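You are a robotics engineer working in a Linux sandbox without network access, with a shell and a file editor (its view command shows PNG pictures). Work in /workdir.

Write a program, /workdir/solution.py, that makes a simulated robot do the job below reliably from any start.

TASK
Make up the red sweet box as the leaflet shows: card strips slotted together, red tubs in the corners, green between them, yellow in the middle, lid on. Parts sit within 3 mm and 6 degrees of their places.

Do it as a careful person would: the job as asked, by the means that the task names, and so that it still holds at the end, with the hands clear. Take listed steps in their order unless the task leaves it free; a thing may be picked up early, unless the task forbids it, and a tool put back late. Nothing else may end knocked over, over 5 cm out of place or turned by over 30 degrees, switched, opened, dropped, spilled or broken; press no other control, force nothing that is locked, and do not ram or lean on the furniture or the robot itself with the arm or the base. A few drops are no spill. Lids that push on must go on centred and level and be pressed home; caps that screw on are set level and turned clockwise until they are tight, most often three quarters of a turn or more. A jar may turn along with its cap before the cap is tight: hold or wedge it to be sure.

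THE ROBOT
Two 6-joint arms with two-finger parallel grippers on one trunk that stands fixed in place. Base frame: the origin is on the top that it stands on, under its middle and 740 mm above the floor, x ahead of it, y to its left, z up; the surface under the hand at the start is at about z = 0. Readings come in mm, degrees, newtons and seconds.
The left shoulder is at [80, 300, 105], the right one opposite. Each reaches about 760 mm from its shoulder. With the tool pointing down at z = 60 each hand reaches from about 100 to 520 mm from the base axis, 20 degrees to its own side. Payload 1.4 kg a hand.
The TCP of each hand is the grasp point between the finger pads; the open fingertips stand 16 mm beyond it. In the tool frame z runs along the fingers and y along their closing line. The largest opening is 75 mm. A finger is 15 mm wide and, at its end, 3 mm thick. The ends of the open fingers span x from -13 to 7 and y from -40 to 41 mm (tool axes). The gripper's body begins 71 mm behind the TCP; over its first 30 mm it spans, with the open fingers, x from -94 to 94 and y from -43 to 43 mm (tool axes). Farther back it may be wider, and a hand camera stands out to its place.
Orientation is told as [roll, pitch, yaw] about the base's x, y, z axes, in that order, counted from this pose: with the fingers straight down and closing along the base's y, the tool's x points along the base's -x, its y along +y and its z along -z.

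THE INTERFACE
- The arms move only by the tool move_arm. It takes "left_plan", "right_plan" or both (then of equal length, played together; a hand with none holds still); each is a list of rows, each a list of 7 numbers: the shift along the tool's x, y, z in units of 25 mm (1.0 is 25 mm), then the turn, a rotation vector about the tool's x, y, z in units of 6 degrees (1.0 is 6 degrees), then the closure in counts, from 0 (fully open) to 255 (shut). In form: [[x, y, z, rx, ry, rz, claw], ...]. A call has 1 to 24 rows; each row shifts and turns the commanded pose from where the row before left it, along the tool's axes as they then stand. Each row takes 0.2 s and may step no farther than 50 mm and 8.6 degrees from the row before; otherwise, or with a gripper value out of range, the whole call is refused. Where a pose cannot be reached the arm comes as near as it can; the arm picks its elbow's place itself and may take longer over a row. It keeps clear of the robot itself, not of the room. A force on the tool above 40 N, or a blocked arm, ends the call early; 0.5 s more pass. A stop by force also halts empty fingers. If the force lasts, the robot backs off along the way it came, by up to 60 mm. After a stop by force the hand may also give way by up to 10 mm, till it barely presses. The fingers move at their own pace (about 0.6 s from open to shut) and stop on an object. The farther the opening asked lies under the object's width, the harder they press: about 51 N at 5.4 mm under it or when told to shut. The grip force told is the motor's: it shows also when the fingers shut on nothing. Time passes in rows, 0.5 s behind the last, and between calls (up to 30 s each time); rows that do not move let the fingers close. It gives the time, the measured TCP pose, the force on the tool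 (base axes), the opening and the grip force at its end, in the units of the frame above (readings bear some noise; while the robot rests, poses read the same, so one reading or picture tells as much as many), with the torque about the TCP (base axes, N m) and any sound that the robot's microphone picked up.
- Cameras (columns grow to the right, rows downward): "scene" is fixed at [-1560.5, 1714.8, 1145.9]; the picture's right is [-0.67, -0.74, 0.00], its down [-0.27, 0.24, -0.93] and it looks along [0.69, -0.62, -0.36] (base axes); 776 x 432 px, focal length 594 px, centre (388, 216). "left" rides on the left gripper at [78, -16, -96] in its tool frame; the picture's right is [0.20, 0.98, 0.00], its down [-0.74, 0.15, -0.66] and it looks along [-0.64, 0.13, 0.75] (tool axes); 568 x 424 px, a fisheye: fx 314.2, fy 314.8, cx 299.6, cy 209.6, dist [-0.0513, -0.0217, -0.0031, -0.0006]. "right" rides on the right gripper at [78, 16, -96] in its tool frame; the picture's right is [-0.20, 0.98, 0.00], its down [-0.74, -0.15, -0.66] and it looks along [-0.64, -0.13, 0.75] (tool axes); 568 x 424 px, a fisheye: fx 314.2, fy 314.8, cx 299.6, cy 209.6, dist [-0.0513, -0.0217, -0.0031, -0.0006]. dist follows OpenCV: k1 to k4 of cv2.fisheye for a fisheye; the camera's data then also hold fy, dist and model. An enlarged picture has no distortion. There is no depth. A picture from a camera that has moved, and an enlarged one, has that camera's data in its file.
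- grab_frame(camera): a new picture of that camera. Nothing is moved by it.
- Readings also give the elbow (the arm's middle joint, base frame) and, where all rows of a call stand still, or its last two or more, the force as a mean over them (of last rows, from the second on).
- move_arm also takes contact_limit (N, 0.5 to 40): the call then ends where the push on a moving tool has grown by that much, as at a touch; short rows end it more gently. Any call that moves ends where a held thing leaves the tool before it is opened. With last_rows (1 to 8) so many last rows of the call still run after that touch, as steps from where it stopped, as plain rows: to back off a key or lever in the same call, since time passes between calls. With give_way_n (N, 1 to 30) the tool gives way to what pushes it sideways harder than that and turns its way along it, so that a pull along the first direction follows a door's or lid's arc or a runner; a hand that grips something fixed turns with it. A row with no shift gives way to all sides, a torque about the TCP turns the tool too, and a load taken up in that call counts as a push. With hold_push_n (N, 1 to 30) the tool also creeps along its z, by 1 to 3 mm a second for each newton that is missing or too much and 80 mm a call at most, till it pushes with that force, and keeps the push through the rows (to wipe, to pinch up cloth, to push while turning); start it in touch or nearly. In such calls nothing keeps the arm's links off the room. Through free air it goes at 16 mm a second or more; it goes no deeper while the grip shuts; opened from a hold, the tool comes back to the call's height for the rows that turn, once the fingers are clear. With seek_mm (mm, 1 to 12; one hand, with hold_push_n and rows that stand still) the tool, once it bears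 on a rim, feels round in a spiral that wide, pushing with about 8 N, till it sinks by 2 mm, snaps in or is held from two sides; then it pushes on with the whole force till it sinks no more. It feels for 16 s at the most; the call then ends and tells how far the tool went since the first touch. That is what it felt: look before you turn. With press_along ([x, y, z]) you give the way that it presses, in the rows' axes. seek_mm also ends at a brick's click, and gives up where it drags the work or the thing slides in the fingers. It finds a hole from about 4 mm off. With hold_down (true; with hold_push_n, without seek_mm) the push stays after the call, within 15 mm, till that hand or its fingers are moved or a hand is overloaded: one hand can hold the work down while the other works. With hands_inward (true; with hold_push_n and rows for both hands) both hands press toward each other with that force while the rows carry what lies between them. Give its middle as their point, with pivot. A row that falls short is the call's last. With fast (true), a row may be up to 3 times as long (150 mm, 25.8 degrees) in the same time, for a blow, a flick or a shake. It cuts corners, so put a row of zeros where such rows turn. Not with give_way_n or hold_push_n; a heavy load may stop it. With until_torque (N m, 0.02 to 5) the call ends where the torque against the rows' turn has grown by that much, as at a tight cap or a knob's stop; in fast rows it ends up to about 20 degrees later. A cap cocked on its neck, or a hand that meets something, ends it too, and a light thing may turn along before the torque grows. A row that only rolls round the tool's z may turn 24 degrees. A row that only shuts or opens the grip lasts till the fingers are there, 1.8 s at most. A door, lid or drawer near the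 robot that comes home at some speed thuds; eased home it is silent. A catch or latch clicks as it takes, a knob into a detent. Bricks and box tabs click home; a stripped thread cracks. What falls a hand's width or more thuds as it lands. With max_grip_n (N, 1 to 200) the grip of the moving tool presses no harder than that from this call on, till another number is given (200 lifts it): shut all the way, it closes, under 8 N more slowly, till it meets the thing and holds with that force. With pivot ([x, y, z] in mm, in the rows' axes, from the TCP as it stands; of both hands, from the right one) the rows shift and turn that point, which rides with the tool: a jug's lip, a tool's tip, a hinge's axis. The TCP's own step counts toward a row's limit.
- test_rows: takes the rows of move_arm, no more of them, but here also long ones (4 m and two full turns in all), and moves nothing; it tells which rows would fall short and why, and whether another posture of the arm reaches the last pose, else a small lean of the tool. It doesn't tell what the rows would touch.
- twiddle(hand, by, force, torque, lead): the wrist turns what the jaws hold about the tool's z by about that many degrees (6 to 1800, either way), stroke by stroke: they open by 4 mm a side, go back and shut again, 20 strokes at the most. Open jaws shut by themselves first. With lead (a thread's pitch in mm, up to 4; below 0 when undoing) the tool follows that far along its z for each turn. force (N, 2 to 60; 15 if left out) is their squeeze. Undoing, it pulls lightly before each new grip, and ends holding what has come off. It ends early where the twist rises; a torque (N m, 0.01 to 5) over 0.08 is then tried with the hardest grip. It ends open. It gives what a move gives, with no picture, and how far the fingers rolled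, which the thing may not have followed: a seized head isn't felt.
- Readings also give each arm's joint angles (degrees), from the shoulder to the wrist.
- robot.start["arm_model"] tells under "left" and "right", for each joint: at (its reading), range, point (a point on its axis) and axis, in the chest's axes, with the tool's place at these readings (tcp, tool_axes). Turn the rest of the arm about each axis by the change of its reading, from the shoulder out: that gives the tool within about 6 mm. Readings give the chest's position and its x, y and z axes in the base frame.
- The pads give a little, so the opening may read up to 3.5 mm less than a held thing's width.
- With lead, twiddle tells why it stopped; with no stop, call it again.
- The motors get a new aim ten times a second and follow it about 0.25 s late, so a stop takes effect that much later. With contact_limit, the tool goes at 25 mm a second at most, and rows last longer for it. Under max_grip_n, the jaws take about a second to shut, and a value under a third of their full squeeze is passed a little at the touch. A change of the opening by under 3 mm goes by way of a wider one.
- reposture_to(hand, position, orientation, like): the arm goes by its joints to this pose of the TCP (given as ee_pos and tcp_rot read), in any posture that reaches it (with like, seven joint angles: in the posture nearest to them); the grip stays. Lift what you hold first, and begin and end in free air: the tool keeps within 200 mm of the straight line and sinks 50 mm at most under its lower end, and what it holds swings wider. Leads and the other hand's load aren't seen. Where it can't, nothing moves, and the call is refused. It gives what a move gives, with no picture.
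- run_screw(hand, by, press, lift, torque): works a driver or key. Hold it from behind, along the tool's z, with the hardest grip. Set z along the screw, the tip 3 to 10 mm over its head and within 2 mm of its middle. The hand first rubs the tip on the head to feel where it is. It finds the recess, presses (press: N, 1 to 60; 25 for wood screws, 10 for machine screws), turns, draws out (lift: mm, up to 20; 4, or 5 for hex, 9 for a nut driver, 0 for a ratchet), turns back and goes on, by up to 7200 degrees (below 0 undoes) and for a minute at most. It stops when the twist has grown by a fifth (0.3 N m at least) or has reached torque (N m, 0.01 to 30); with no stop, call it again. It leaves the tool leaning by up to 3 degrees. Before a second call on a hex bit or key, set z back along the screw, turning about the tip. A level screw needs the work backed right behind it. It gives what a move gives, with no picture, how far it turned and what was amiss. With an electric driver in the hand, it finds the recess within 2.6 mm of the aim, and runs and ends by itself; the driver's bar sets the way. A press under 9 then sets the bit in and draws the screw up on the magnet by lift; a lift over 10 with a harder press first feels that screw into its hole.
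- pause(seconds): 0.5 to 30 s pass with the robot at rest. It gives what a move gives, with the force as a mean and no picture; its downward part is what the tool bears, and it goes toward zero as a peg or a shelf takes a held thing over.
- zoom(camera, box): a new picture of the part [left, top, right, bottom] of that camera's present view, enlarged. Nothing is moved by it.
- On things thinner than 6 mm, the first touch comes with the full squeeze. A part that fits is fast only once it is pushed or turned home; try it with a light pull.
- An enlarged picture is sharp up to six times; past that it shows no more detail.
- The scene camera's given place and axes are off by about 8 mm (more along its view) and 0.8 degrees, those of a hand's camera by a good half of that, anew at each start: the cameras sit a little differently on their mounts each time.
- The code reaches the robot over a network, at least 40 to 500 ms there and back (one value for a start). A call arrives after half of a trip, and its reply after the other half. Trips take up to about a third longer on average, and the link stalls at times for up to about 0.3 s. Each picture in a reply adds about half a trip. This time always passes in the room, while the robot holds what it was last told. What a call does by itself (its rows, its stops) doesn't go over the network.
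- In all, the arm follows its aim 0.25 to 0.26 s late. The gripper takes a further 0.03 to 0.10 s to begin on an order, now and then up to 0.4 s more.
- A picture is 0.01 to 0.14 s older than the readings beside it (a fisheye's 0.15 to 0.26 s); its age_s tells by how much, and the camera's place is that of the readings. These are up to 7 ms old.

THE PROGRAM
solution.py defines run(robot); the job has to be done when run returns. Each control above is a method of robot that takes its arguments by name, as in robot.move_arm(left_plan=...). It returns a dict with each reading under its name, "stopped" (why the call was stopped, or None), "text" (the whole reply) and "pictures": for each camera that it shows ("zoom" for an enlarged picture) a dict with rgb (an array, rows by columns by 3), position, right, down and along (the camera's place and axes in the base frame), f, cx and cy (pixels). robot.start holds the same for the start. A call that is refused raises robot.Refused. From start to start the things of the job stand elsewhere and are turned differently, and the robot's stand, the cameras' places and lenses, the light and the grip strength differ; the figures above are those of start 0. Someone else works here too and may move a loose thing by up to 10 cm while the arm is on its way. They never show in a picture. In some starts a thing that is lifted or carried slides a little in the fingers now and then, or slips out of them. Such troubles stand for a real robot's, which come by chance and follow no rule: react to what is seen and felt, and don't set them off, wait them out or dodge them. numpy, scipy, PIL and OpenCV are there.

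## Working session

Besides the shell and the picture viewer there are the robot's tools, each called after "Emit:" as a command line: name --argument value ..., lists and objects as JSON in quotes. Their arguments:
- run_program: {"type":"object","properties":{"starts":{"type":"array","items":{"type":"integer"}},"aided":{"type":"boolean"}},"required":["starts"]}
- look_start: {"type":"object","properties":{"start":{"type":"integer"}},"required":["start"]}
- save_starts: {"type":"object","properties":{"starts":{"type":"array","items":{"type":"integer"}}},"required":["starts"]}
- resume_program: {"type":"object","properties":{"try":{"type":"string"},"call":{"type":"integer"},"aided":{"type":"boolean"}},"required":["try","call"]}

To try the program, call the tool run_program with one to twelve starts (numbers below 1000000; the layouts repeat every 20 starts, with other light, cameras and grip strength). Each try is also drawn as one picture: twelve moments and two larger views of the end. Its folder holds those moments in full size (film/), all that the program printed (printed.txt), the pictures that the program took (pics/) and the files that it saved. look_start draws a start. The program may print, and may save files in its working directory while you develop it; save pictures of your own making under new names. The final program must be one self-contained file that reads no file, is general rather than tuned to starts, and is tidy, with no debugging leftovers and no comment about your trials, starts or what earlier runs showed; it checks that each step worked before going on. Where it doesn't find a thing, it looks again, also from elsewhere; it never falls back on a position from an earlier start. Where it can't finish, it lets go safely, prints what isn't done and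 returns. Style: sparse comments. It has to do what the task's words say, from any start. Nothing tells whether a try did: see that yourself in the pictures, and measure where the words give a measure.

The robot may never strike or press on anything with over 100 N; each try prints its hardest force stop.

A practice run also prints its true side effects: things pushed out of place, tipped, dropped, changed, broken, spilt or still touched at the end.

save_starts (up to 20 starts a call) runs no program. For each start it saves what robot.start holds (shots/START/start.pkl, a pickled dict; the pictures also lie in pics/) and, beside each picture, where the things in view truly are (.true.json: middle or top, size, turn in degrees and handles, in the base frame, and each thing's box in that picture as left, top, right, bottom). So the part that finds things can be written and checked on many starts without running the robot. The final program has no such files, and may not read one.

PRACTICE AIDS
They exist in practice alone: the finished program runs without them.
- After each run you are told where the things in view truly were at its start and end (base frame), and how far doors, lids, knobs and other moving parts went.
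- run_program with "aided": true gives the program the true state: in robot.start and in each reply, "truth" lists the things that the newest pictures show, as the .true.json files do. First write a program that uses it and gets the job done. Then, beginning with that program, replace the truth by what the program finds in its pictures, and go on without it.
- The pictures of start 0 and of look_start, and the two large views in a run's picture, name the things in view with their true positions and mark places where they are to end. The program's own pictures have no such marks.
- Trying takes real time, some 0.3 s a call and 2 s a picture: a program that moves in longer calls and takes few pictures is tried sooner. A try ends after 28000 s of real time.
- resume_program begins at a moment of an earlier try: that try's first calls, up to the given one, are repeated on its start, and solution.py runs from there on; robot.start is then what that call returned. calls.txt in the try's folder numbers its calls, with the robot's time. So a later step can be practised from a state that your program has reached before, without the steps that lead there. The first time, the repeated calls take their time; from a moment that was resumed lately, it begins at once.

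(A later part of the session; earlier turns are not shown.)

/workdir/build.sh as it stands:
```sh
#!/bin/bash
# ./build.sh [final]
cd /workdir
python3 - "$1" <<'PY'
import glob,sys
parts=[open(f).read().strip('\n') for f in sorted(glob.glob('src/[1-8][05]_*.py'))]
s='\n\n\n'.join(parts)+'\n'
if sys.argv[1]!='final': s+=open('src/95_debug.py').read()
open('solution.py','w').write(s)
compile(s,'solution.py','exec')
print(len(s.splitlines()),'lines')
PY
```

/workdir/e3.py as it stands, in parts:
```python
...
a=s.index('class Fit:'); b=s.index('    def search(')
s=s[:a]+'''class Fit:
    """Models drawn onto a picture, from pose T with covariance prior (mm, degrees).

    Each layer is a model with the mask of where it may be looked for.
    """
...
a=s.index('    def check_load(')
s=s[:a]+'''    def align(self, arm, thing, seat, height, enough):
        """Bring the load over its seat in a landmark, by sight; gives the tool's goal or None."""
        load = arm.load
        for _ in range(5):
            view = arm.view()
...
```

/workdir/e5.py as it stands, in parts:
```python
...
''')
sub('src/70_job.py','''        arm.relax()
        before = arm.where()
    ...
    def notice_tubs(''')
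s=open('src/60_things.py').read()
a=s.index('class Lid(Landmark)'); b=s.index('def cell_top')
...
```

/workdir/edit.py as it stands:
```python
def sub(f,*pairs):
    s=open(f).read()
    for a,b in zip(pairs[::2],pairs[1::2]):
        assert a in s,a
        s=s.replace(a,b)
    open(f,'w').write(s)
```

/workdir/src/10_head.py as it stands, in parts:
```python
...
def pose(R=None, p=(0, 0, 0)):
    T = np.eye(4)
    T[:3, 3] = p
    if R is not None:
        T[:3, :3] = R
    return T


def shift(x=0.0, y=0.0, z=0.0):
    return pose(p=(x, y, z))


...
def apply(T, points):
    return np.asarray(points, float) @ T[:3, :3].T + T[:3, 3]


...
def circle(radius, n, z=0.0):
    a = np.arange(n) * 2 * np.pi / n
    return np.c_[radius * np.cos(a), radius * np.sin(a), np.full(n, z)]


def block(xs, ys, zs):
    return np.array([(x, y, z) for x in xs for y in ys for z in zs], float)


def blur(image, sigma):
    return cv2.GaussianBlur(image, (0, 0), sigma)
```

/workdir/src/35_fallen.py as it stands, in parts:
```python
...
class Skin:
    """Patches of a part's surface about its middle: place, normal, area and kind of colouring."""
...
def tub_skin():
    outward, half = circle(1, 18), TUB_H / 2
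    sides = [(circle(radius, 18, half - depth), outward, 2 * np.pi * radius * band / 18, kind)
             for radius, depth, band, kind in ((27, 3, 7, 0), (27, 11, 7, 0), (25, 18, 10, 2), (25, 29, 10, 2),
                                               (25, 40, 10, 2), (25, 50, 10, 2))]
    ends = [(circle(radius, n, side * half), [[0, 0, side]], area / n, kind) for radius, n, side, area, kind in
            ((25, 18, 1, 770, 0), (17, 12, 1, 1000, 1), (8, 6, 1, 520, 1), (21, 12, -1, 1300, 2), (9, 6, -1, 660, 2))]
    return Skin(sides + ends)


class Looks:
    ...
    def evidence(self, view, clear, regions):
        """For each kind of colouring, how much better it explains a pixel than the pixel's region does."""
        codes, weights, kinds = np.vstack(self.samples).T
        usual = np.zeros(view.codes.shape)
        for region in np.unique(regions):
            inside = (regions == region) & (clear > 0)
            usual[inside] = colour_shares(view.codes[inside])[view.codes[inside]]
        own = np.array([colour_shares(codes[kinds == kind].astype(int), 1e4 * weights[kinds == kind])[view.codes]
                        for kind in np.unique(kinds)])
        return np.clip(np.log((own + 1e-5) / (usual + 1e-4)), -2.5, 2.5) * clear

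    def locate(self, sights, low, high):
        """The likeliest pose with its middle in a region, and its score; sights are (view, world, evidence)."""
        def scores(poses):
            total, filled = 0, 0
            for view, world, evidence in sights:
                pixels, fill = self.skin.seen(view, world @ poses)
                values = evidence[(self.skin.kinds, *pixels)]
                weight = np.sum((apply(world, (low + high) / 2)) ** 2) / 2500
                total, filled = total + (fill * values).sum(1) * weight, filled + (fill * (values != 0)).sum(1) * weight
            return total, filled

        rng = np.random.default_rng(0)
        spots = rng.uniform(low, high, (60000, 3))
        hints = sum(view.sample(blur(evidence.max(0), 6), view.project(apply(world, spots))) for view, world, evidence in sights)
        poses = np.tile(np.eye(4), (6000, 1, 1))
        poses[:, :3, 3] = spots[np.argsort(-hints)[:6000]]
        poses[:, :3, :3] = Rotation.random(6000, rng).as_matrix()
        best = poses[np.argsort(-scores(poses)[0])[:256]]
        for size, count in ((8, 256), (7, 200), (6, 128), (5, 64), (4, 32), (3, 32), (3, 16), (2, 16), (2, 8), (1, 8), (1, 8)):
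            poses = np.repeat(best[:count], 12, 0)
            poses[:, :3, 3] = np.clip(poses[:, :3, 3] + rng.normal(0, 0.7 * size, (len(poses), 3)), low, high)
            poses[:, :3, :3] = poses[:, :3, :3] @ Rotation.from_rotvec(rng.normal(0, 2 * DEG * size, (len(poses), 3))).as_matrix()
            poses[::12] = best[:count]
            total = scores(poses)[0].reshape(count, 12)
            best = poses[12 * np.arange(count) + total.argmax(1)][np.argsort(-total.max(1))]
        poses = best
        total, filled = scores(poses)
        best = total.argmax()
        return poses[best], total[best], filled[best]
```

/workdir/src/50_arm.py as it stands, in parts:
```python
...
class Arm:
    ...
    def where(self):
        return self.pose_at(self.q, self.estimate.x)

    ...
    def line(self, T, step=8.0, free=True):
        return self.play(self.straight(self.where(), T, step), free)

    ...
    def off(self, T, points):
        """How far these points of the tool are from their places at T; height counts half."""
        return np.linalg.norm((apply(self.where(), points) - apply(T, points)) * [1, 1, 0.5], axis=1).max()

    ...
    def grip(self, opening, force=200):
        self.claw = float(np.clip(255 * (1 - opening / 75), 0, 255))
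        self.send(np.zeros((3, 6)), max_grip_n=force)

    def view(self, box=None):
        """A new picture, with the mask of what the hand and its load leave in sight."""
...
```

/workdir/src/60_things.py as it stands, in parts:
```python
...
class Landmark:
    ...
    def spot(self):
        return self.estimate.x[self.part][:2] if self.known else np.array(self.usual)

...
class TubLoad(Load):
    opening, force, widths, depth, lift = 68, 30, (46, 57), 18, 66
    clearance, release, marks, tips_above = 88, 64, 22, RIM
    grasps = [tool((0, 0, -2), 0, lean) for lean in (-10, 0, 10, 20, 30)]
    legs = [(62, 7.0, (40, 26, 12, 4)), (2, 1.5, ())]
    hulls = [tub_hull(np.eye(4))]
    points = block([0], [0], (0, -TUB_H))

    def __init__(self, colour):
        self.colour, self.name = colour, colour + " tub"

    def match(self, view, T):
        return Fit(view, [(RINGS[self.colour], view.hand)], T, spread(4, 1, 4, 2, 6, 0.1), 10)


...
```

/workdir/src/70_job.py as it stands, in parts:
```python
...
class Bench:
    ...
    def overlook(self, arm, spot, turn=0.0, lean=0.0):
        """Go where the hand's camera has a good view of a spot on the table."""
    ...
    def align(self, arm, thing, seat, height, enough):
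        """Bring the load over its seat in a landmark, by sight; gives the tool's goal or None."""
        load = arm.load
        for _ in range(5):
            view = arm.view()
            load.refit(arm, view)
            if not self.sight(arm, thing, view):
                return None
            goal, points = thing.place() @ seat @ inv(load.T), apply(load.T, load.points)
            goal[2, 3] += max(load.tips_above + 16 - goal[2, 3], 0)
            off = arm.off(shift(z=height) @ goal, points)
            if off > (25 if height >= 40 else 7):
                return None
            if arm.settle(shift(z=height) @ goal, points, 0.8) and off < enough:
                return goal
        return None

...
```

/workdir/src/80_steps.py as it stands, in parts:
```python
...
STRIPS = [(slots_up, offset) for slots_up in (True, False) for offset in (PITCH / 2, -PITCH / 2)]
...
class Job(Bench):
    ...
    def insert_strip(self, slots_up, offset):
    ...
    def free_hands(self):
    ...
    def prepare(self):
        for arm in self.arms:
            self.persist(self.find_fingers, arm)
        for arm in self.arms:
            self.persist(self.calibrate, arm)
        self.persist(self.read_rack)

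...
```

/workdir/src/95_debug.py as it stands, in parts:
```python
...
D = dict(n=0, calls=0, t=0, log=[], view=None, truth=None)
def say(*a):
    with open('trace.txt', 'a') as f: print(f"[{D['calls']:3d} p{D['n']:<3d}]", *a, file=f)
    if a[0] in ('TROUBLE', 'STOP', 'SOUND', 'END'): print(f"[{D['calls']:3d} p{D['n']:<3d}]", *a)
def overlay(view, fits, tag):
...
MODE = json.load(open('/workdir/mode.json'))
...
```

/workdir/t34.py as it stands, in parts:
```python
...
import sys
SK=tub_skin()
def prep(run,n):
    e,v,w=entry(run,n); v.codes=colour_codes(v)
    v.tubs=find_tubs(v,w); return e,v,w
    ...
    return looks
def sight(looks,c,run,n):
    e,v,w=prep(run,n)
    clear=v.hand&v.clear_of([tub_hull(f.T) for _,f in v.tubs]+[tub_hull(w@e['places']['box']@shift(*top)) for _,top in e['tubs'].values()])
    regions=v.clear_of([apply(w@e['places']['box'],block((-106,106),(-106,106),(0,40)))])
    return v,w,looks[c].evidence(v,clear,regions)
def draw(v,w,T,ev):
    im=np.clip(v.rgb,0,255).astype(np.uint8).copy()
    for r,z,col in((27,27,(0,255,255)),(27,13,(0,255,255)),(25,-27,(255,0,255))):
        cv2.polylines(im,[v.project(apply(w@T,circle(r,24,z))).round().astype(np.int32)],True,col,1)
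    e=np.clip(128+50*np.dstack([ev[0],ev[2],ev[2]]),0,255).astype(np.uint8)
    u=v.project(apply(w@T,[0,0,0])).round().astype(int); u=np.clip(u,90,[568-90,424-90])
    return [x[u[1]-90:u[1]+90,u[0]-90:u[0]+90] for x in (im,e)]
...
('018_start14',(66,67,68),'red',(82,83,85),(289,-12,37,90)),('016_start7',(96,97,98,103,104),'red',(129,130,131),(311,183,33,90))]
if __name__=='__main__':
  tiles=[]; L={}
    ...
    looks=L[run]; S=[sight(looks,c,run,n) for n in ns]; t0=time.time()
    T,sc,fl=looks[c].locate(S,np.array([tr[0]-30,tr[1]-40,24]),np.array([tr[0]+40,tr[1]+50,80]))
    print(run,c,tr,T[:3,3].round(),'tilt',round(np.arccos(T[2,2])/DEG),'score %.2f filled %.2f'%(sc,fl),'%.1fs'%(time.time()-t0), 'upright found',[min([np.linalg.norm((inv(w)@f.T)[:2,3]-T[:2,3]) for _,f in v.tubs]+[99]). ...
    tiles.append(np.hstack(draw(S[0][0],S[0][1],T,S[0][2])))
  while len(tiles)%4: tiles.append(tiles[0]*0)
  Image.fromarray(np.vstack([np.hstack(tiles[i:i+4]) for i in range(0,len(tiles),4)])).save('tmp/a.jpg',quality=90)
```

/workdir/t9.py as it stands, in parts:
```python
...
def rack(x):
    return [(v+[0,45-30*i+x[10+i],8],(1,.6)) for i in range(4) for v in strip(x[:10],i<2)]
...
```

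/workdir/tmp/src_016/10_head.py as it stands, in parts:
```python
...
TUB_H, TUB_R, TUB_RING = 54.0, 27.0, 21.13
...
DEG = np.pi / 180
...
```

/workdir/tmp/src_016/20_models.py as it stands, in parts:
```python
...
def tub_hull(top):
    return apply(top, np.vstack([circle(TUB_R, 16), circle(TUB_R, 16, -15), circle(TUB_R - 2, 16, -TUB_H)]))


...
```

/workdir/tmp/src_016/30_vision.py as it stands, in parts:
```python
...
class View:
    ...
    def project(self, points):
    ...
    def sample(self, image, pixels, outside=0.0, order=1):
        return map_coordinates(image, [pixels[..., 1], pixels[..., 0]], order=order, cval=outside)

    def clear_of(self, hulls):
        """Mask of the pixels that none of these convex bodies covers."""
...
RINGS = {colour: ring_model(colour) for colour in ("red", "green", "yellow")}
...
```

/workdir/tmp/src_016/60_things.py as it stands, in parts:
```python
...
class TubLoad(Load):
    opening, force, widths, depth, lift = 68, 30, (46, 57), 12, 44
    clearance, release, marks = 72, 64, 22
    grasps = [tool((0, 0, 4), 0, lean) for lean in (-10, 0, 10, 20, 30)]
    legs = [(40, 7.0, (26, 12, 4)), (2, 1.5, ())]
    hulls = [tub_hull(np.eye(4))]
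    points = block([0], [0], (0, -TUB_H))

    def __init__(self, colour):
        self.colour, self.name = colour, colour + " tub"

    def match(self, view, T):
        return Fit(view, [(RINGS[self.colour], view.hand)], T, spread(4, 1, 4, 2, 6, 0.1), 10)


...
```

View /workdir/tmp/a.jpg

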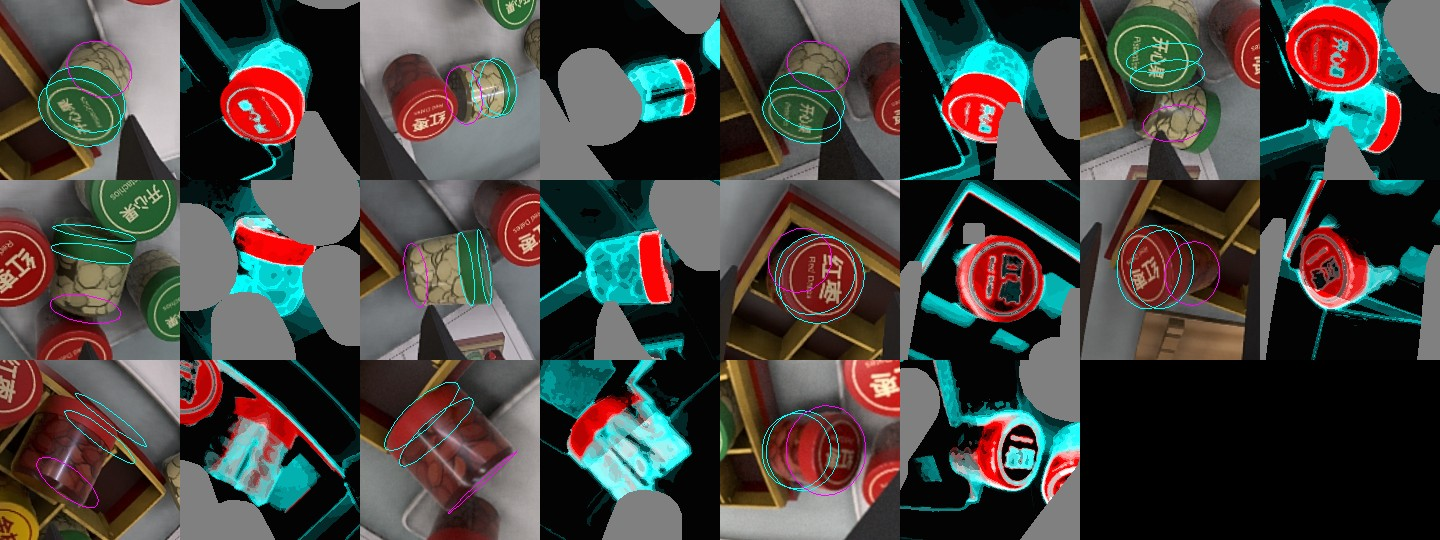

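```bash
cd /workdir; cat > tmp/e.py <<'E'
import sys; sys.path.insert(0,'/workdir')
from edit import sub
sub('src/35_fallen.py',
'''    return Skin(sides + ends)
''','''    rims = [(circle(radius, 18, z), normals, EW, -1) for radius, z, end in ((27, half, 1), (27, half - 14, 0), (25, -half, -1))
            for normals in (outward, [[0, 0, end]])]
    return Skin(sides + ends + rims + [(circle(TUB_RING, 18, half), [[0, 0, 1]], 2 * EW, -1)])
import os
EW = float(os.environ.get('EW', 60))
''',
'''                        for kind in np.unique(kinds)])
        return np.clip(np.log((own + 1e-5) / (usual + 1e-4)), -2.5, 2.5) * clear
''','''                        for kind in np.unique(kinds[kinds >= 0])])
        slopes = np.linalg.norm(np.gradient(np.log(blur(view.rgb, 1.0) + 20), axis=(0, 1)), axis=(0, 3))
        edges = blur(np.minimum(slopes / 0.12, 1), 1.2)
        return np.array([*np.clip(np.log((own + 1e-5) / (usual + 1e-4)), LO, 2.5), 5 * (edges - blur(edges, 6))]) * clear
''','EW = float',"LO = float(os.environ.get('LO', -2.5))\nEW = float",
'blur(evidence.max(0), 6)','blur(evidence[:-1].max(0), 6)')
E
python3 tmp/e.py; for ew in 60 150; do for lo in -2.5 -1.2; do echo $ew $lo; EW=$ew LO=$lo python3 t34.py | sed 's/upright.*//; s/^[^(]*//; s/filled.*//' | tr '\n' ';' | sed 's/  */ /g; s/\. / /g'; echo; done; done
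```

```text
60 -2.5
(386, 134, 35, 23) [384 135 33.] tilt 22 score 10.80 ;(478, 263, 34, 87) [472 267 33.] tilt 95 score 2.78 ;(382, 83, 34, 24) [376 84 33.] tilt 22 score 10.45 ;(453, 71, 26, 87) [446 70 29.] tilt 90 score 4.89 ;(312, 137, 34, 87) [305 147 34.] tilt 93 score 4.77 ;(368, 32, 33, 66) [366 45 32.] tilt 68 score 6.00 ;(183, -21, 47, 39) [183 -17 47.] tilt 41 score 5.92 ;(174, -148, 48, 48) [ 179 -147 52.] tilt 49 score 3.99 ;(244, -25, 49, 120) [256 -6 48.] tilt 87 score 1.31 ;(289, -12, 37, 90) [290 -17 35.] tilt 105 score 5.36 ;(311, 183, 33, 90) [291 202 63.] tilt 137 score 2.80 ;
60 -1.2
(386, 134, 35, 23) [383 134 33.] tilt 22 score 10.68 ;(478, 263, 34, 87) [475 270 31.] tilt 93 score 3.05 ;(382, 83, 34, 24) [375 83 33.] tilt 21 score 10.11 ;(453, 71, 26, 87) [451 73 26.] tilt 79 score 5.46 ;(312, 137, 34, 87) [305 148 36.] tilt 93 score 4.91 ;(368, 32, 33, 66) [366 47 32.] tilt 64 score 6.25 ;(183, -21, 47, 39) [182 -16 48.] tilt 41 score 6.55 ;(174, -148, 48, 48) [ 181 -147 51.] tilt 49 score 5.37 ;(244, -25, 49, 120) [257 -6 51.] tilt 86 score 2.19 ;(289, -12, 37, 90) [286 -14 44.] tilt 114 score 5.42 ;(311, 183, 33, 90) [303 198 51.] tilt 135 score 2.94 ;
150 -2.5
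(386, 134, 35, 23) [384 134 33.] tilt 20 score 15.59 ;(478, 263, 34, 87) [475 269 31.] tilt 90 score 3.23 ;(382, 83, 34, 24) [376 85 34.] tilt 23 score 13.94 ;(453, 71, 26, 87) [450 72 25.] tilt 82 score 6.70 ;(312, 137, 34, 87) [303 149 31.] tilt 87 score 5.87 ;(368, 32, 33, 66) [366 46 33.] tilt 68 score 8.06 ;(183, -21, 47, 39) [183 -15 47.] tilt 37 score 11.73 ;(174, -148, 48, 48) [ 180 -145 50.] tilt 48 score 8.38 ;(244, -25, 49, 120) [250 -7 45.] tilt 87 score 2.37 ;(289, -12, 37, 90) [291 -17 35.] tilt 108 score 6.47 ;(311, 183, 33, 90) [304 196 51.] tilt 132 score 2.44 ;
150 -1.2
(386, 134, 35, 23) [383 135 34.] tilt 22 score 15.57 ;(478, 263, 34, 87) [473 268 34.] tilt 86 score 3.69 ;(382, 83, 34, 24) [375 84 34.] tilt 23 score 14.14 ;(453, 71, 26, 87) [452 71 26.] tilt 81 score 6.80 ;(312, 137, 34, 87) [304 149 33.] tilt 88 score 5.87 ;(368, 32, 33, 66) [364 47 33.] tilt 66 score 8.66 ;(183, -21, 47, 39) [183 -15 48.] tilt 40 score 12.45 ;(174, -148, 48, 48) [ 181 -147 52.] tilt 52 score 8.58 ;(244, -25, 49, 120) [253 -7 48.] tilt 87 score 3.40 ;(289, -12, 37, 90) [286 -13 41.] tilt 120 score 6.87 ;(311, 183, 33, 90) [293 200 61.] tilt 48 score 3.53 ;
```

```bash
cd /workdir; cat > tmp/e.py <<'E'
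import sys; sys.path.insert(0,'/workdir')
from edit import sub
sub('t34.py',
'''    regions=v.clear_of([apply(w@e['places']['box'],block((-106,106),(-106,106),(0,40)))])
''','''    B=w@e['places']['box']
    cut=lambda r,z0,z1:[apply(B,block((x,x+r/2),(y,y+r/2),(z0,z1))) for x in np.arange(-r,r,r/2) for y in np.arange(-r,r,r/2)]
    regions=v.clear_of(cut(106,0,22))+2*v.clear_of(cut(94,24,40))
    clear&=v.clear_of([tub_hull(w@shift(*t)) for t in KNOWN.get(run,[])])
''','def sight(','''KNOWN={'016_start7':[(345,268,60)]}
def sight(''',
'''    tiles.append(np.hstack(draw(S[0][0],S[0][1],T,S[0][2])))''','''    if c=='red' and tr[3]>60: tiles+=[np.hstack(draw(v,w,T,ev)) for v,w,ev in S]''','%4','%3','i+4','i+3','len(tiles),4','len(tiles),3')
E
python3 tmp/e.py; grep "tubs" runs/016_start7/trace.txt | sed -n '/p12[5-9]\|p13[01]/p'; EW=150 LO=-1.5 python3 t34.py | sed 's/upright.*//; s/^[^(]*//; s/filled.*//' | tr '\n' ';' | sed 's/  */ /g; s/\. / /g'
```

```text
[506 p127] tubs r[414,253,62] known 4
[509 p128] tubs r[413,252,62] known 4
[515 p129] tubs r[244,334,62] r[245,250,62] known 3
[518 p130] tubs r[329,254,62] known 3
[521 p131] tubs r[246,250,61] known 3
(386, 134, 35, 23) [385 136 32.] tilt 23 score 14.96 ;(478, 263, 34, 87) [473 269 33.] tilt 94 score 3.77 ;(382, 83, 34, 24) [376 84 33.] tilt 24 score 13.70 ;(453, 71, 26, 87) [450 71 25.] tilt 84 score 7.60 ;(312, 137, 34, 87) [303 148 33.] tilt 87 score 6.02 ;(368, 32, 33, 66) [364 48 33.] tilt 63 score 8.05 ;(183, -21, 47, 39) [184 -15 47.] tilt 39 score 12.19 ;(174, -148, 48, 48) [ 180 -146 50.] tilt 48 score 9.06 ;(244, -25, 49, 120) [248 -7 47.] tilt 89 score 3.08 ;(289, -12, 37, 90) [288 -15 38.] tilt 111 score 6.36 ;(311, 183, 33, 90) [311 195 50.] tilt 117 score 2.72 ;
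```

View /workdir/tmp/a.jpg

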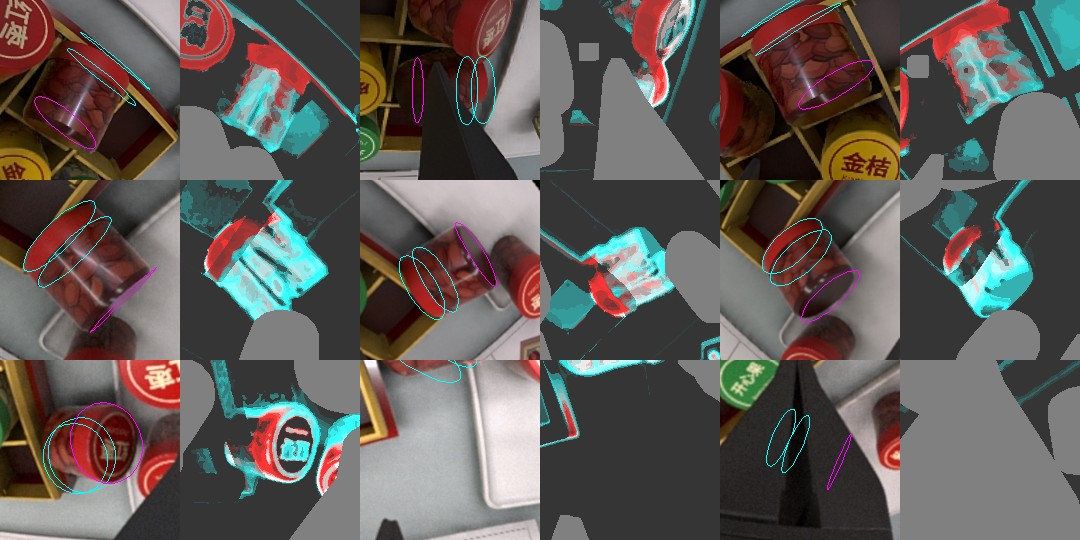

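```bash
cd /workdir; cat > src/35_fallen.py <<'E'
# ---------------------------------------------------------------- fallen parts

COLOUR_BINS = (30, 26, 12)
OUTLINE = -1


def colour_codes(view):
    """Each pixel's bin by two colour ratios and its brightness."""
    r, g, b = np.log(np.moveaxis(blur(view.rgb, 1.2), 2, 0) + 4)
    light = np.maximum(r, g)
    bins = (r - g + 1.2) / 0.11, (g - b + 0.5) / 0.11, (light - np.percentile(light[view.lens > 0], 75) + 2.3) / 0.25
    return np.ravel_multi_index([part.astype(int) for part in bins], COLOUR_BINS, mode="clip")


def colour_shares(codes, weights=None):
    counts = np.bincount(codes, weights, np.prod(COLOUR_BINS)).reshape(COLOUR_BINS).astype(float)
    return gaussian_filter(counts, (0.8, 0.8, 1.2), mode="nearest").ravel() / (counts.sum() + 1e-9)


def tub_patches():
    """Rings of patches about a tub's middle; the kinds are cap, print, contents and outline."""
    half, outward = TUB_H / 2, circle(1, 18)
    sides = [(circle(radius, 18, half - depth), outward, area, kind) for radius, depth, area, kind in
             ((27, 3, 66, 0), (27, 11, 66, 0), (25, 18, 87, 2), (25, 29, 87, 2), (25, 40, 87, 2), (25, 50, 87, 2),
              (27, 0, 150, OUTLINE), (27, 14, 150, OUTLINE), (25, TUB_H, 150, OUTLINE))]
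    ends = [(circle(radius, n, side * half), [0, 0, side], area, kind) for radius, n, side, area, kind in
            ((25, 18, 1, 43, 0), (17, 12, 1, 83, 1), (8, 6, 1, 87, 1), (21, 12, -1, 108, 2), (9, 6, -1, 110, 2),
             (27, 18, 1, 150, OUTLINE), (TUB_RING, 18, 1, 300, OUTLINE), (25, 18, -1, 150, OUTLINE))]
    return sides + ends


class Looks:
    """The colours of one kind of part, learnt where its pose is known, to find it in any other pose.

    Its surface is given as groups of patches: places, normals, area of each, kind of colouring.
    """

    def __init__(self, groups):
        self.points = np.vstack([group[0] for group in groups])
        self.normals = np.vstack([np.broadcast_to(group[1], group[0].shape) for group in groups])
        self.areas, self.kinds = np.repeat([group[2:] for group in groups], [len(group[0]) for group in groups], 0).T
        self.samples = []

    def seen(self, view, poses):
        """For each pose and patch, the pixel and the solid angle that it fills."""
        turns = poses[:, :3, :3].transpose(0, 2, 1)
        points = self.points @ turns + poses[:, None, :3, 3]
        far = np.linalg.norm(points, axis=2)
        facing = np.maximum(-((self.normals @ turns) * points).sum(2), 0) / far
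        columns, rows = np.moveaxis(np.clip(view.project(points).round(), 0, view.size - 1).astype(int), 2, 0)
        return (rows, columns), self.areas * facing / far ** 2

    def learn(self, view, T, clear):
        pixels, fill = self.seen(view, T[None])
        self.samples.append((colour_codes(view)[pixels][0], (fill * clear[pixels])[0]))

    def evidence(self, view, clear, regions):
        """For each kind, how much it speaks for a pixel; what is usual in a region counts for nothing there."""
        codes, (learnt, weights) = colour_codes(view), map(np.array, zip(*self.samples))
        own = np.array([colour_shares(learnt[:, self.kinds == kind].ravel(), weights[:, self.kinds == kind].ravel())[codes]
                        for kind in range(self.kinds.max() + 1)]) + 1e-5
        usual, nearby = colour_shares(codes[clear > 0])[codes] + 1e-4, np.zeros(codes.shape)
        for region in regions:
            nearby = np.where(region & clear, colour_shares(codes[(region & clear) > 0])[codes], nearby)
        odds = np.minimum(own / usual, np.maximum(own / (nearby + 1e-4), 1))
        slopes = np.linalg.norm(np.gradient(np.log(blur(view.rgb, 1.0) + 20), axis=(0, 1)), axis=(0, 3))
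        edges = blur(np.minimum(slopes / 0.12, 1), 1.2)
        return np.array([*np.clip(np.log(odds), -1.5, 2.5), 5 * (edges - blur(edges, 6))]) * clear

    def locate(self, sights, low, high):
        """The likeliest pose with its middle between two corners, and its score.

        Sights are (view, world, evidence). Many random poses climb, and the poorer ones drop out.
        """
        def scores(poses):
            total = 0
            for view, world, evidence in sights:
                pixels, fill = self.seen(view, world @ poses)
                total += (fill * evidence[(self.kinds, *pixels)]).sum(1) * np.sum(apply(world, (low + high) / 2) ** 2)
            return total / 2500 / len(sights)

        rng = np.random.default_rng(0)
        spots = rng.uniform(low, high, (60000, 3))
        hints = sum(view.sample(blur(evidence[:OUTLINE].max(0), 6), view.project(apply(world, spots)))
                    for view, world, evidence in sights)
        best = np.tile(np.eye(4), (6000, 1, 1))
        best[:, :3, 3], best[:, :3, :3] = spots[np.argsort(-hints)[:6000]], Rotation.random(6000, rng).as_matrix()
        best = best[np.argsort(-scores(best))]
        for size, count in zip((8, 7, 6, 5, 4, 4, 3, 3, 2, 2, 1, 1), (256, 200, 128, 96, 64, 48, 32, 32, 16, 16, 8, 8)):
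            poses = np.repeat(best[:count], 12, 0)
            steps = rng.normal(0, size, (len(poses), 6)) * (np.arange(len(poses)) % 12 > 0)[:, None]
            poses[:, :3, 3] = np.clip(poses[:, :3, 3] + 0.7 * steps[:, :3], low, high)
            poses[:, :3, :3] = poses[:, :3, :3] @ Rotation.from_rotvec(2 * DEG * steps[:, 3:]).as_matrix()
            total = scores(poses).reshape(count, 12)
            best = poses[12 * np.arange(count) + total.argmax(1)][np.argsort(-total.max(1))]
        return best[0], total.max()
E
cat > tmp/e.py <<'E'
import sys; sys.path.insert(0,'/workdir')
from edit import sub
sub('t34.py','SK=tub_skin()','SK=tub_patches()','; v.codes=colour_codes(v)','',
'regions=v.clear_of(cut(106,0,22))+2*v.clear_of(cut(94,24,40))','regions=[1-v.clear_of(cut(106,0,22)),1-v.clear_of(cut(94,24,40))]',
'T,sc,fl=','T,sc=',"'score %.2f filled %.2f'%(sc,fl)","'score %.2f filled'%sc",'(345,268,60)','(329,254,62)',
'''if __name__''','''if len(sys.argv)>1: cases=[(r,t,c,ns,(x,y,0,0)) for r,t,ns,x,y in [('019_start17',range(39,44),(45,46,47),230,-20),('019_start17',range(39,44),(45,46,47),300,60),('019_start16',range(44,49),(50,51,52),300,60),('019_start16',range(44,49),(56,57,58),300,0),('019_start15',range(48,54),(105,106,107),390,-60),('018_start14',(50,51,66,67,68),(70,73,74),240,-100)] for c in RINGS]
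if __name__''',"    if c=='red' and tr[3]>60:","    if c=='red' and tr[3]>60 or 0:")
E
python3 tmp/e.py; python3 t34.py | sed 's/upright.*//; s/^[^(]*//; s/filled.*//' | tr '\n' ';' | sed 's/  */ /g; s/\. / /g'; echo; python3 t34.py neg 2>&1| sed 's/upright.*//; s/^[^ ]*//; s/filled.*//' | tr '\n' ';' | sed 's/  */ /g; s/\. / /g'
```

```text
(386, 134, 35, 23) [384 135 34.] tilt 22 score 5.28 ;(478, 263, 34, 87) [482 276 25.] tilt 89 score 1.24 ;(382, 83, 34, 24) [376 84 34.] tilt 23 score 4.87 ;(453, 71, 26, 87) [449 72 26.] tilt 84 score 2.65 ;(312, 137, 34, 87) [304 148 35.] tilt 92 score 1.98 ;(368, 32, 33, 66) [366 47 32.] tilt 65 score 2.94 ;(183, -21, 47, 39) [183 -16 46.] tilt 40 score 4.01 ;(174, -148, 48, 48) [ 179 -145 50.] tilt 47 score 3.03 ;(244, -25, 49, 120) [251 -6 48.] tilt 88 score 1.17 ;(289, -12, 37, 90) [286 -13 42.] tilt 115 score 2.25 ;(311, 183, 33, 90) [303 198 54.] tilt 131 score 0.99 ;
```

```bash
cd /workdir; cat > x_dropstrip.py <<'E'
j = Job(D['robot']); j.prepare()
RNG = np.random.default_rng(int(j.box.spot()[0]))
for k, s in enumerate(STRIPS):
    MODE['strip'] = float(k >= RNG.integers(0, 3))
    try: j.insert_strip(*s)
    except Trouble as t:
        say('TROUBLE', t); arm = j.busy[0]; spot = arm.where()[:2, 3]
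        if arm.load: j.free_hands()
        if isinstance(t, Slipped):
            arm.grip(75); j.rack.strips.pop(max((seat for seat, kind in j.rack.strips.items() if kind == s[0]), key=abs, default=None), None) if len(j.rack.strips) > 3 - k else 0
            for turn in (0, 60, -60):
                j.overlook(arm, spot, turn); v = arm.view()
                say('DROP', spot, [(x['centre'], x['yaw'], x['tilt']) for x in D['truth'] or [] if 'card' in x['name'] and (x['tilt'] > 2 or x['centre'][2] not in (23, 25))])
E
echo '{"strip":1,"rest":false,"script":"x_dropstrip.py","seed":1}' > mode.json
cat > tmp/e.py <<'E'
import sys; sys.path.insert(0,'/workdir')
from edit import sub
sub('src/60_things.py','legs = [(62, 7.0, (40, 26, 12, 4))','legs = [(40, 7.0, (26, 12, 4))')
sub('src/70_job.py',
'''            off = arm.off(shift(z=height) @ goal, points)
            if off > (25 if height >= 40 else 7):
                return None
''','''            off, aside = arm.off(shift(z=height) @ goal, points), (goal - arm.where())[:2, 3]
            if np.linalg.norm(aside) > (25 if height >= 40 else 7):
                return None
            if np.linalg.norm(aside) > 5:
                arm.line(shift(*aside) @ arm.where())
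''')
sub('src/95_debug.py',"if a[0] in ('TROUBLE', 'STOP', 'SOUND', 'END')","if a[0] in ('TROUBLE', 'STOP', 'SOUND', 'END') and not (MODE.get('quiet') and a[0] != 'END')")
E
python3 tmp/e.py; echo '{"strip":1,"rest":false,"script":"x_dropstrip.py","seed":1,"quiet":1}' > mode.json; ./build.sh
```

```text
1792 lines
```

Emit:
run_program --starts '[18,5,6,4,13]' --aided true

```text
start 18: the program ran to its end; ended at 213 s after 134 calls; force stops 0; side effects: none; picture: runs/020_start18/film.png
truly, at the start (base frame, mm): 
truly, at the end (base frame, mm): red sweet box middle [328.0, 2.0, 20.0], turned -93.0 degrees; slotted card strip middle [329.0, 34.0, 23.0], turned -3.0 degrees; slotted card strip middle [326.0, -29.0, 23.0], turned -3.0 degrees; slotted card strip middle [370.0, -188.0, 37.0], turned 12.0 degrees; slotted card strip middle [357.0, -259.0, 25.0], turned -7.0 degrees; pistachio tub middle [285.0, 346.0, 35.0], turned -112.0 degrees; red date tub middle [290.0, 262.0, 35.0], turned -65.0 degrees; red date tub middle [294.0, 178.0, 35.0], turned -68.0 degrees; kumquat tub middle [369.0, 350.0, 35.0], turned -71.0 degrees; pistachio tub middle [373.0, 266.0, 35.0], turned -74.0 degrees; red date tub middle [378.0, 182.0, 35.0], turned -77.0 degrees; pistachio tub middle [453.0, 355.0, 35.0], turned -80.0 degrees; pistachio tub middle [457.0, 271.0, 35.0], turned -83.0 degrees; red date tub middle [462.0, 187.0, 35.0], turned -86.0 degrees; sweet box lid middle [470.0, -465.0, 36.0], turned -61.0 degrees; strip rack middle [360.0, -214.0, 10.0], turned -97.0 degrees

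start 5: the program ran to its end; ended at 223 s after 136 calls; force stops 0; side effects: none; picture: runs/020_start5/film.png
truly, at the start (base frame, mm): red sweet box middle [262.0, -104.0, 20.0], turned -90.0 degrees; slotted card strip middle [255.0, -265.0, 25.0], turned -9.0 degrees; slotted card strip middle [250.0, -295.0, 25.0], turned -9.0 degrees; slotted card strip middle [246.0, -324.0, 25.0], turned -9.0 degrees; slotted card strip middle [241.0, -354.0, 25.0], turned -9.0 degrees; pistachio tub middle [178.0, 253.0, 35.0], turned -110.0 degrees; red date tub middle [192.0, 85.0, 35.0], turned -66.0 degrees; kumquat tub middle [261.0, 260.0, 35.0], turned -69.0 degrees; pistachio tub middle [269.0, 176.0, 35.0], turned -72.0 degrees; red date tub middle [276.0, 93.0, 35.0], turned -75.0 degrees; pistachio tub middle [345.0, 267.0, 35.0], turned -78.0 degrees; pistachio tub middle [352.0, 184.0, 35.0], turned -81.0 degrees; red date tub middle [359.0, 100.0, 35.0], turned -84.0 degrees; sweet box lid middle [280.0, -510.0, 36.0], turned -90.0 degrees; strip rack middle [248.0, -309.0, 10.0], turned -99.0 degrees; white tub tray middle [269.0, 176.0, 7.0], turned -85.0 degrees
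truly, at the end (base frame, mm): red sweet box middle [262.0, -104.0, 20.0], turned -90.0 degrees; slotted card strip middle [262.0, -73.0, 23.0], turned 0.0 degrees; slotted card strip middle [250.0, -309.0, 22.0], turned -9.0 degrees; slotted card strip middle [286.0, -260.0, 19.0], turned 25.0 degrees; slotted card strip middle [258.0, -209.0, 39.0], turned 42.0 degrees; pistachio tub middle [178.0, 253.0, 35.0], turned -110.0 degrees; red date tub middle [192.0, 85.0, 35.0], turned -66.0 degrees; kumquat tub middle [261.0, 260.0, 35.0], turned -69.0 degrees; pistachio tub middle [269.0, 176.0, 35.0], turned -72.0 degrees; red date tub middle [276.0, 93.0, 35.0], turned -75.0 degrees; pistachio tub middle [345.0, 267.0, 35.0], turned -78.0 degrees; pistachio tub middle [352.0, 184.0, 35.0], turned -81.0 degrees; red date tub middle [359.0, 100.0, 35.0], turned -84.0 degrees; sweet box lid middle [280.0, -510.0, 36.0], turned -90.0 degrees; strip rack middle [248.0, -309.0, 10.0], turned -99.0 degrees; sweet set leaflet middle [523.0, -112.0, 133.0], turned -91.0 degrees

start 6: the program ran to its end; ended at 253 s after 138 calls; force stops 0; side effects: none; picture: runs/020_start6/film.png
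truly, at the start (base frame, mm): red sweet box middle [297.0, -51.0, 20.0], turned -87.0 degrees; slotted card strip middle [282.0, -216.0, 25.0], turned 5.0 degrees; slotted card strip middle [285.0, -246.0, 25.0], turned 5.0 degrees; slotted card strip middle [287.0, -276.0, 25.0], turned 5.0 degrees; slotted card strip middle [290.0, -306.0, 25.0], turned 5.0 degrees; pistachio tub middle [230.0, 318.0, 35.0], turned -117.0 degrees; red date tub middle [227.0, 234.0, 35.0], turned -70.0 degrees; red date tub middle [224.0, 150.0, 35.0], turned -73.0 degrees; kumquat tub middle [314.0, 315.0, 35.0], turned -76.0 degrees; pistachio tub middle [311.0, 231.0, 35.0], turned -79.0 degrees; red date tub middle [308.0, 147.0, 35.0], turned -82.0 degrees; pistachio tub middle [398.0, 312.0, 35.0], turned -85.0 degrees; pistachio tub middle [395.0, 228.0, 35.0], turned -88.0 degrees; red date tub middle [384.0, 156.0, 35.0], turned -7.0 degrees; sweet box lid middle [425.0, -523.0, 36.0], turned -96.0 degrees; white tub tray middle [311.0, 231.0, 7.0], turned -92.0 degrees
truly, at the end (base frame, mm): red sweet box middle [297.0, -51.0, 20.0], turned -87.0 degrees; slotted card strip middle [298.0, -34.0, 25.0], turned 9.0 degrees; slotted card strip middle [298.0, -83.0, 23.0], turned 3.0 degrees; slotted card strip middle [289.0, -276.0, 25.0], turned 5.0 degrees; slotted card strip middle [323.0, -164.0, 35.0], turned 57.0 degrees; pistachio tub middle [230.0, 318.0, 35.0], turned -117.0 degrees; red date tub middle [227.0, 234.0, 35.0], turned -70.0 degrees; red date tub middle [224.0, 150.0, 35.0], turned -73.0 degrees; kumquat tub middle [314.0, 315.0, 35.0], turned -76.0 degrees; pistachio tub middle [311.0, 231.0, 35.0], turned -79.0 degrees; red date tub middle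 [308.0, 147.0, 35.0], turned -82.0 degrees; pistachio tub middle [398.0, 312.0, 35.0], turned -85.0 degrees; red date tub middle [384.0, 156.0, 35.0], turned -7.0 degrees; sweet box lid middle [425.0, -523.0, 36.0], turned -96.0 degrees; strip rack middle [286.0, -261.0, 10.0], turned -85.0 degrees; white tub tray middle [311.0, 231.0, 7.0], turned -92.0 degrees

start 4: the program ran to its end; ended at 211 s after 129 calls; force stops 0; side effects: none; picture: runs/020_start4/film.png
truly, at the start (base frame, mm): red sweet box middle [347.0, 2.0, 20.0], turned -94.0 degrees; slotted card strip middle [370.0, -150.0, 25.0], turned 0.0 degrees; slotted card strip middle [370.0, -180.0, 25.0], turned 0.0 degrees; slotted card strip middle [370.0, -210.0, 25.0], turned 0.0 degrees; slotted card strip middle [370.0, -240.0, 25.0], turned 0.0 degrees; pistachio tub middle [291.0, 364.0, 35.0], turned -115.0 degrees; red date tub middle [291.0, 280.0, 35.0], turned -68.0 degrees; red date tub middle [291.0, 196.0, 35.0], turned -71.0 degrees; kumquat tub middle [375.0, 364.0, 35.0], turned -74.0 degrees; pistachio tub middle [375.0, 280.0, 35.0], turned -77.0 degrees; red date tub middle [375.0, 196.0, 35.0], turned -80.0 degrees; pistachio tub middle [463.0, 379.0, 35.0], turned 30.0 degrees; pistachio tub middle [459.0, 280.0, 35.0], turned -86.0 degrees; red date tub middle [459.0, 196.0, 35.0], turned -89.0 degrees; sweet box lid middle [378.0, -410.0, 36.0], turned -108.0 degrees; white tub tray middle [375.0, 280.0, 7.0], turned -90.0 degrees
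truly, at the end (base frame, mm): red sweet box middle [347.0, 2.0, 20.0], turned -94.0 degrees; slotted card strip middle [352.0, 72.0, 8.0], turned -4.0 degrees; slotted card strip middle [344.0, -29.0, 23.0], turned -4.0 degrees; slotted card strip middle [370.0, -210.0, 25.0], turned -1.0 degrees; slotted card strip middle [329.0, -41.0, 42.0], turned 65.0 degrees; pistachio tub middle [291.0, 364.0, 35.0], turned -115.0 degrees; red date tub middle [291.0, 280.0, 35.0], turned -68.0 degrees; red date tub middle [291.0, 196.0, 35.0], turned -71.0 degrees; kumquat tub middle [375.0, 364.0, 35.0], turned -74.0 degrees; pistachio tub middle [375.0, 280.0, 35.0], turned -77.0 degrees; red date tub middle [375.0, 196.0, 35.0], turned -80.0 degrees; pistachio tub middle [463.0, 379.0, 35.0], turned 30.0 degrees; pistachio tub middle [459.0, 280.0, 35.0], turned -86.0 degrees; red date tub middle [459.0, 196.0, 35.0], turned -89.0 degrees; sweet box lid middle [330.0, -449.0, 36.0], turned -110.0 degrees; strip rack middle [370.0, -195.0, 10.0], turned -90.0 degrees

start 13: the program ran to its end; ended at 226 s after 137 calls; force stops 0; side effects: none; picture: runs/020_start13/film.png
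truly, at the start (base frame, mm): red sweet box middle [253.0, -154.0, 20.0], turned -88.0 degrees; slotted card strip middle [282.0, -301.0, 25.0], turned -2.0 degrees; slotted card strip middle [281.0, -331.0, 25.0], turned -2.0 degrees; slotted card strip middle [280.0, -361.0, 25.0], turned -2.0 degrees; slotted card strip middle [279.0, -391.0, 25.0], turned -2.0 degrees; pistachio tub middle [191.0, 214.0, 35.0], turned -115.0 degrees; red date tub middle [191.0, 130.0, 35.0], turned -68.0 degrees; red date tub middle [191.0, 46.0, 35.0], turned -71.0 degrees; kumquat tub middle [275.0, 214.0, 35.0], turned -74.0 degrees; pistachio tub middle [275.0, 130.0, 35.0], turned -77.0 degrees; red date tub middle [275.0, 46.0, 35.0], turned -80.0 degrees; pistachio tub middle [359.0, 214.0, 35.0], turned -83.0 degrees; pistachio tub middle [359.0, 130.0, 35.0], turned -86.0 degrees; red date tub middle [359.0, 46.0, 35.0], turned -89.0 degrees; sweet box lid middle [296.0, -585.0, 36.0], turned -95.0 degrees; strip rack middle [281.0, -346.0, 10.0], turned -92.0 degrees
truly, at the end (base frame, mm): red sweet box middle [253.0, -154.0, 20.0], turned -88.0 degrees; slotted card strip middle [251.0, -123.0, 23.0], turned 2.0 degrees; slotted card strip middle [255.0, -186.0, 23.0], turned 2.0 degrees; slotted card strip middle [299.0, -272.0, 47.0], turned 43.0 degrees; slotted card strip middle [281.0, -392.0, 25.0], turned -2.0 degrees; pistachio tub middle [191.0, 214.0, 35.0], turned -115.0 degrees; red date tub middle [191.0, 130.0, 35.0], turned -68.0 degrees; red date tub middle [191.0, 46.0, 35.0], turned -71.0 degrees; kumquat tub middle [275.0, 214.0, 35.0], turned -74.0 degrees; pistachio tub middle [275.0, 130.0, 35.0], turned -77.0 degrees; red date tub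 middle [275.0, 46.0, 35.0], turned -80.0 degrees; pistachio tub middle [359.0, 214.0, 35.0], turned -83.0 degrees; pistachio tub middle [359.0, 130.0, 35.0], turned -86.0 degrees; red date tub middle [359.0, 46.0, 35.0], turned -89.0 degrees; sweet box lid middle [296.0, -585.0, 36.0], turned -95.0 degrees; strip rack middle [281.0, -346.0, 10.0], turned -92.0 degrees
```

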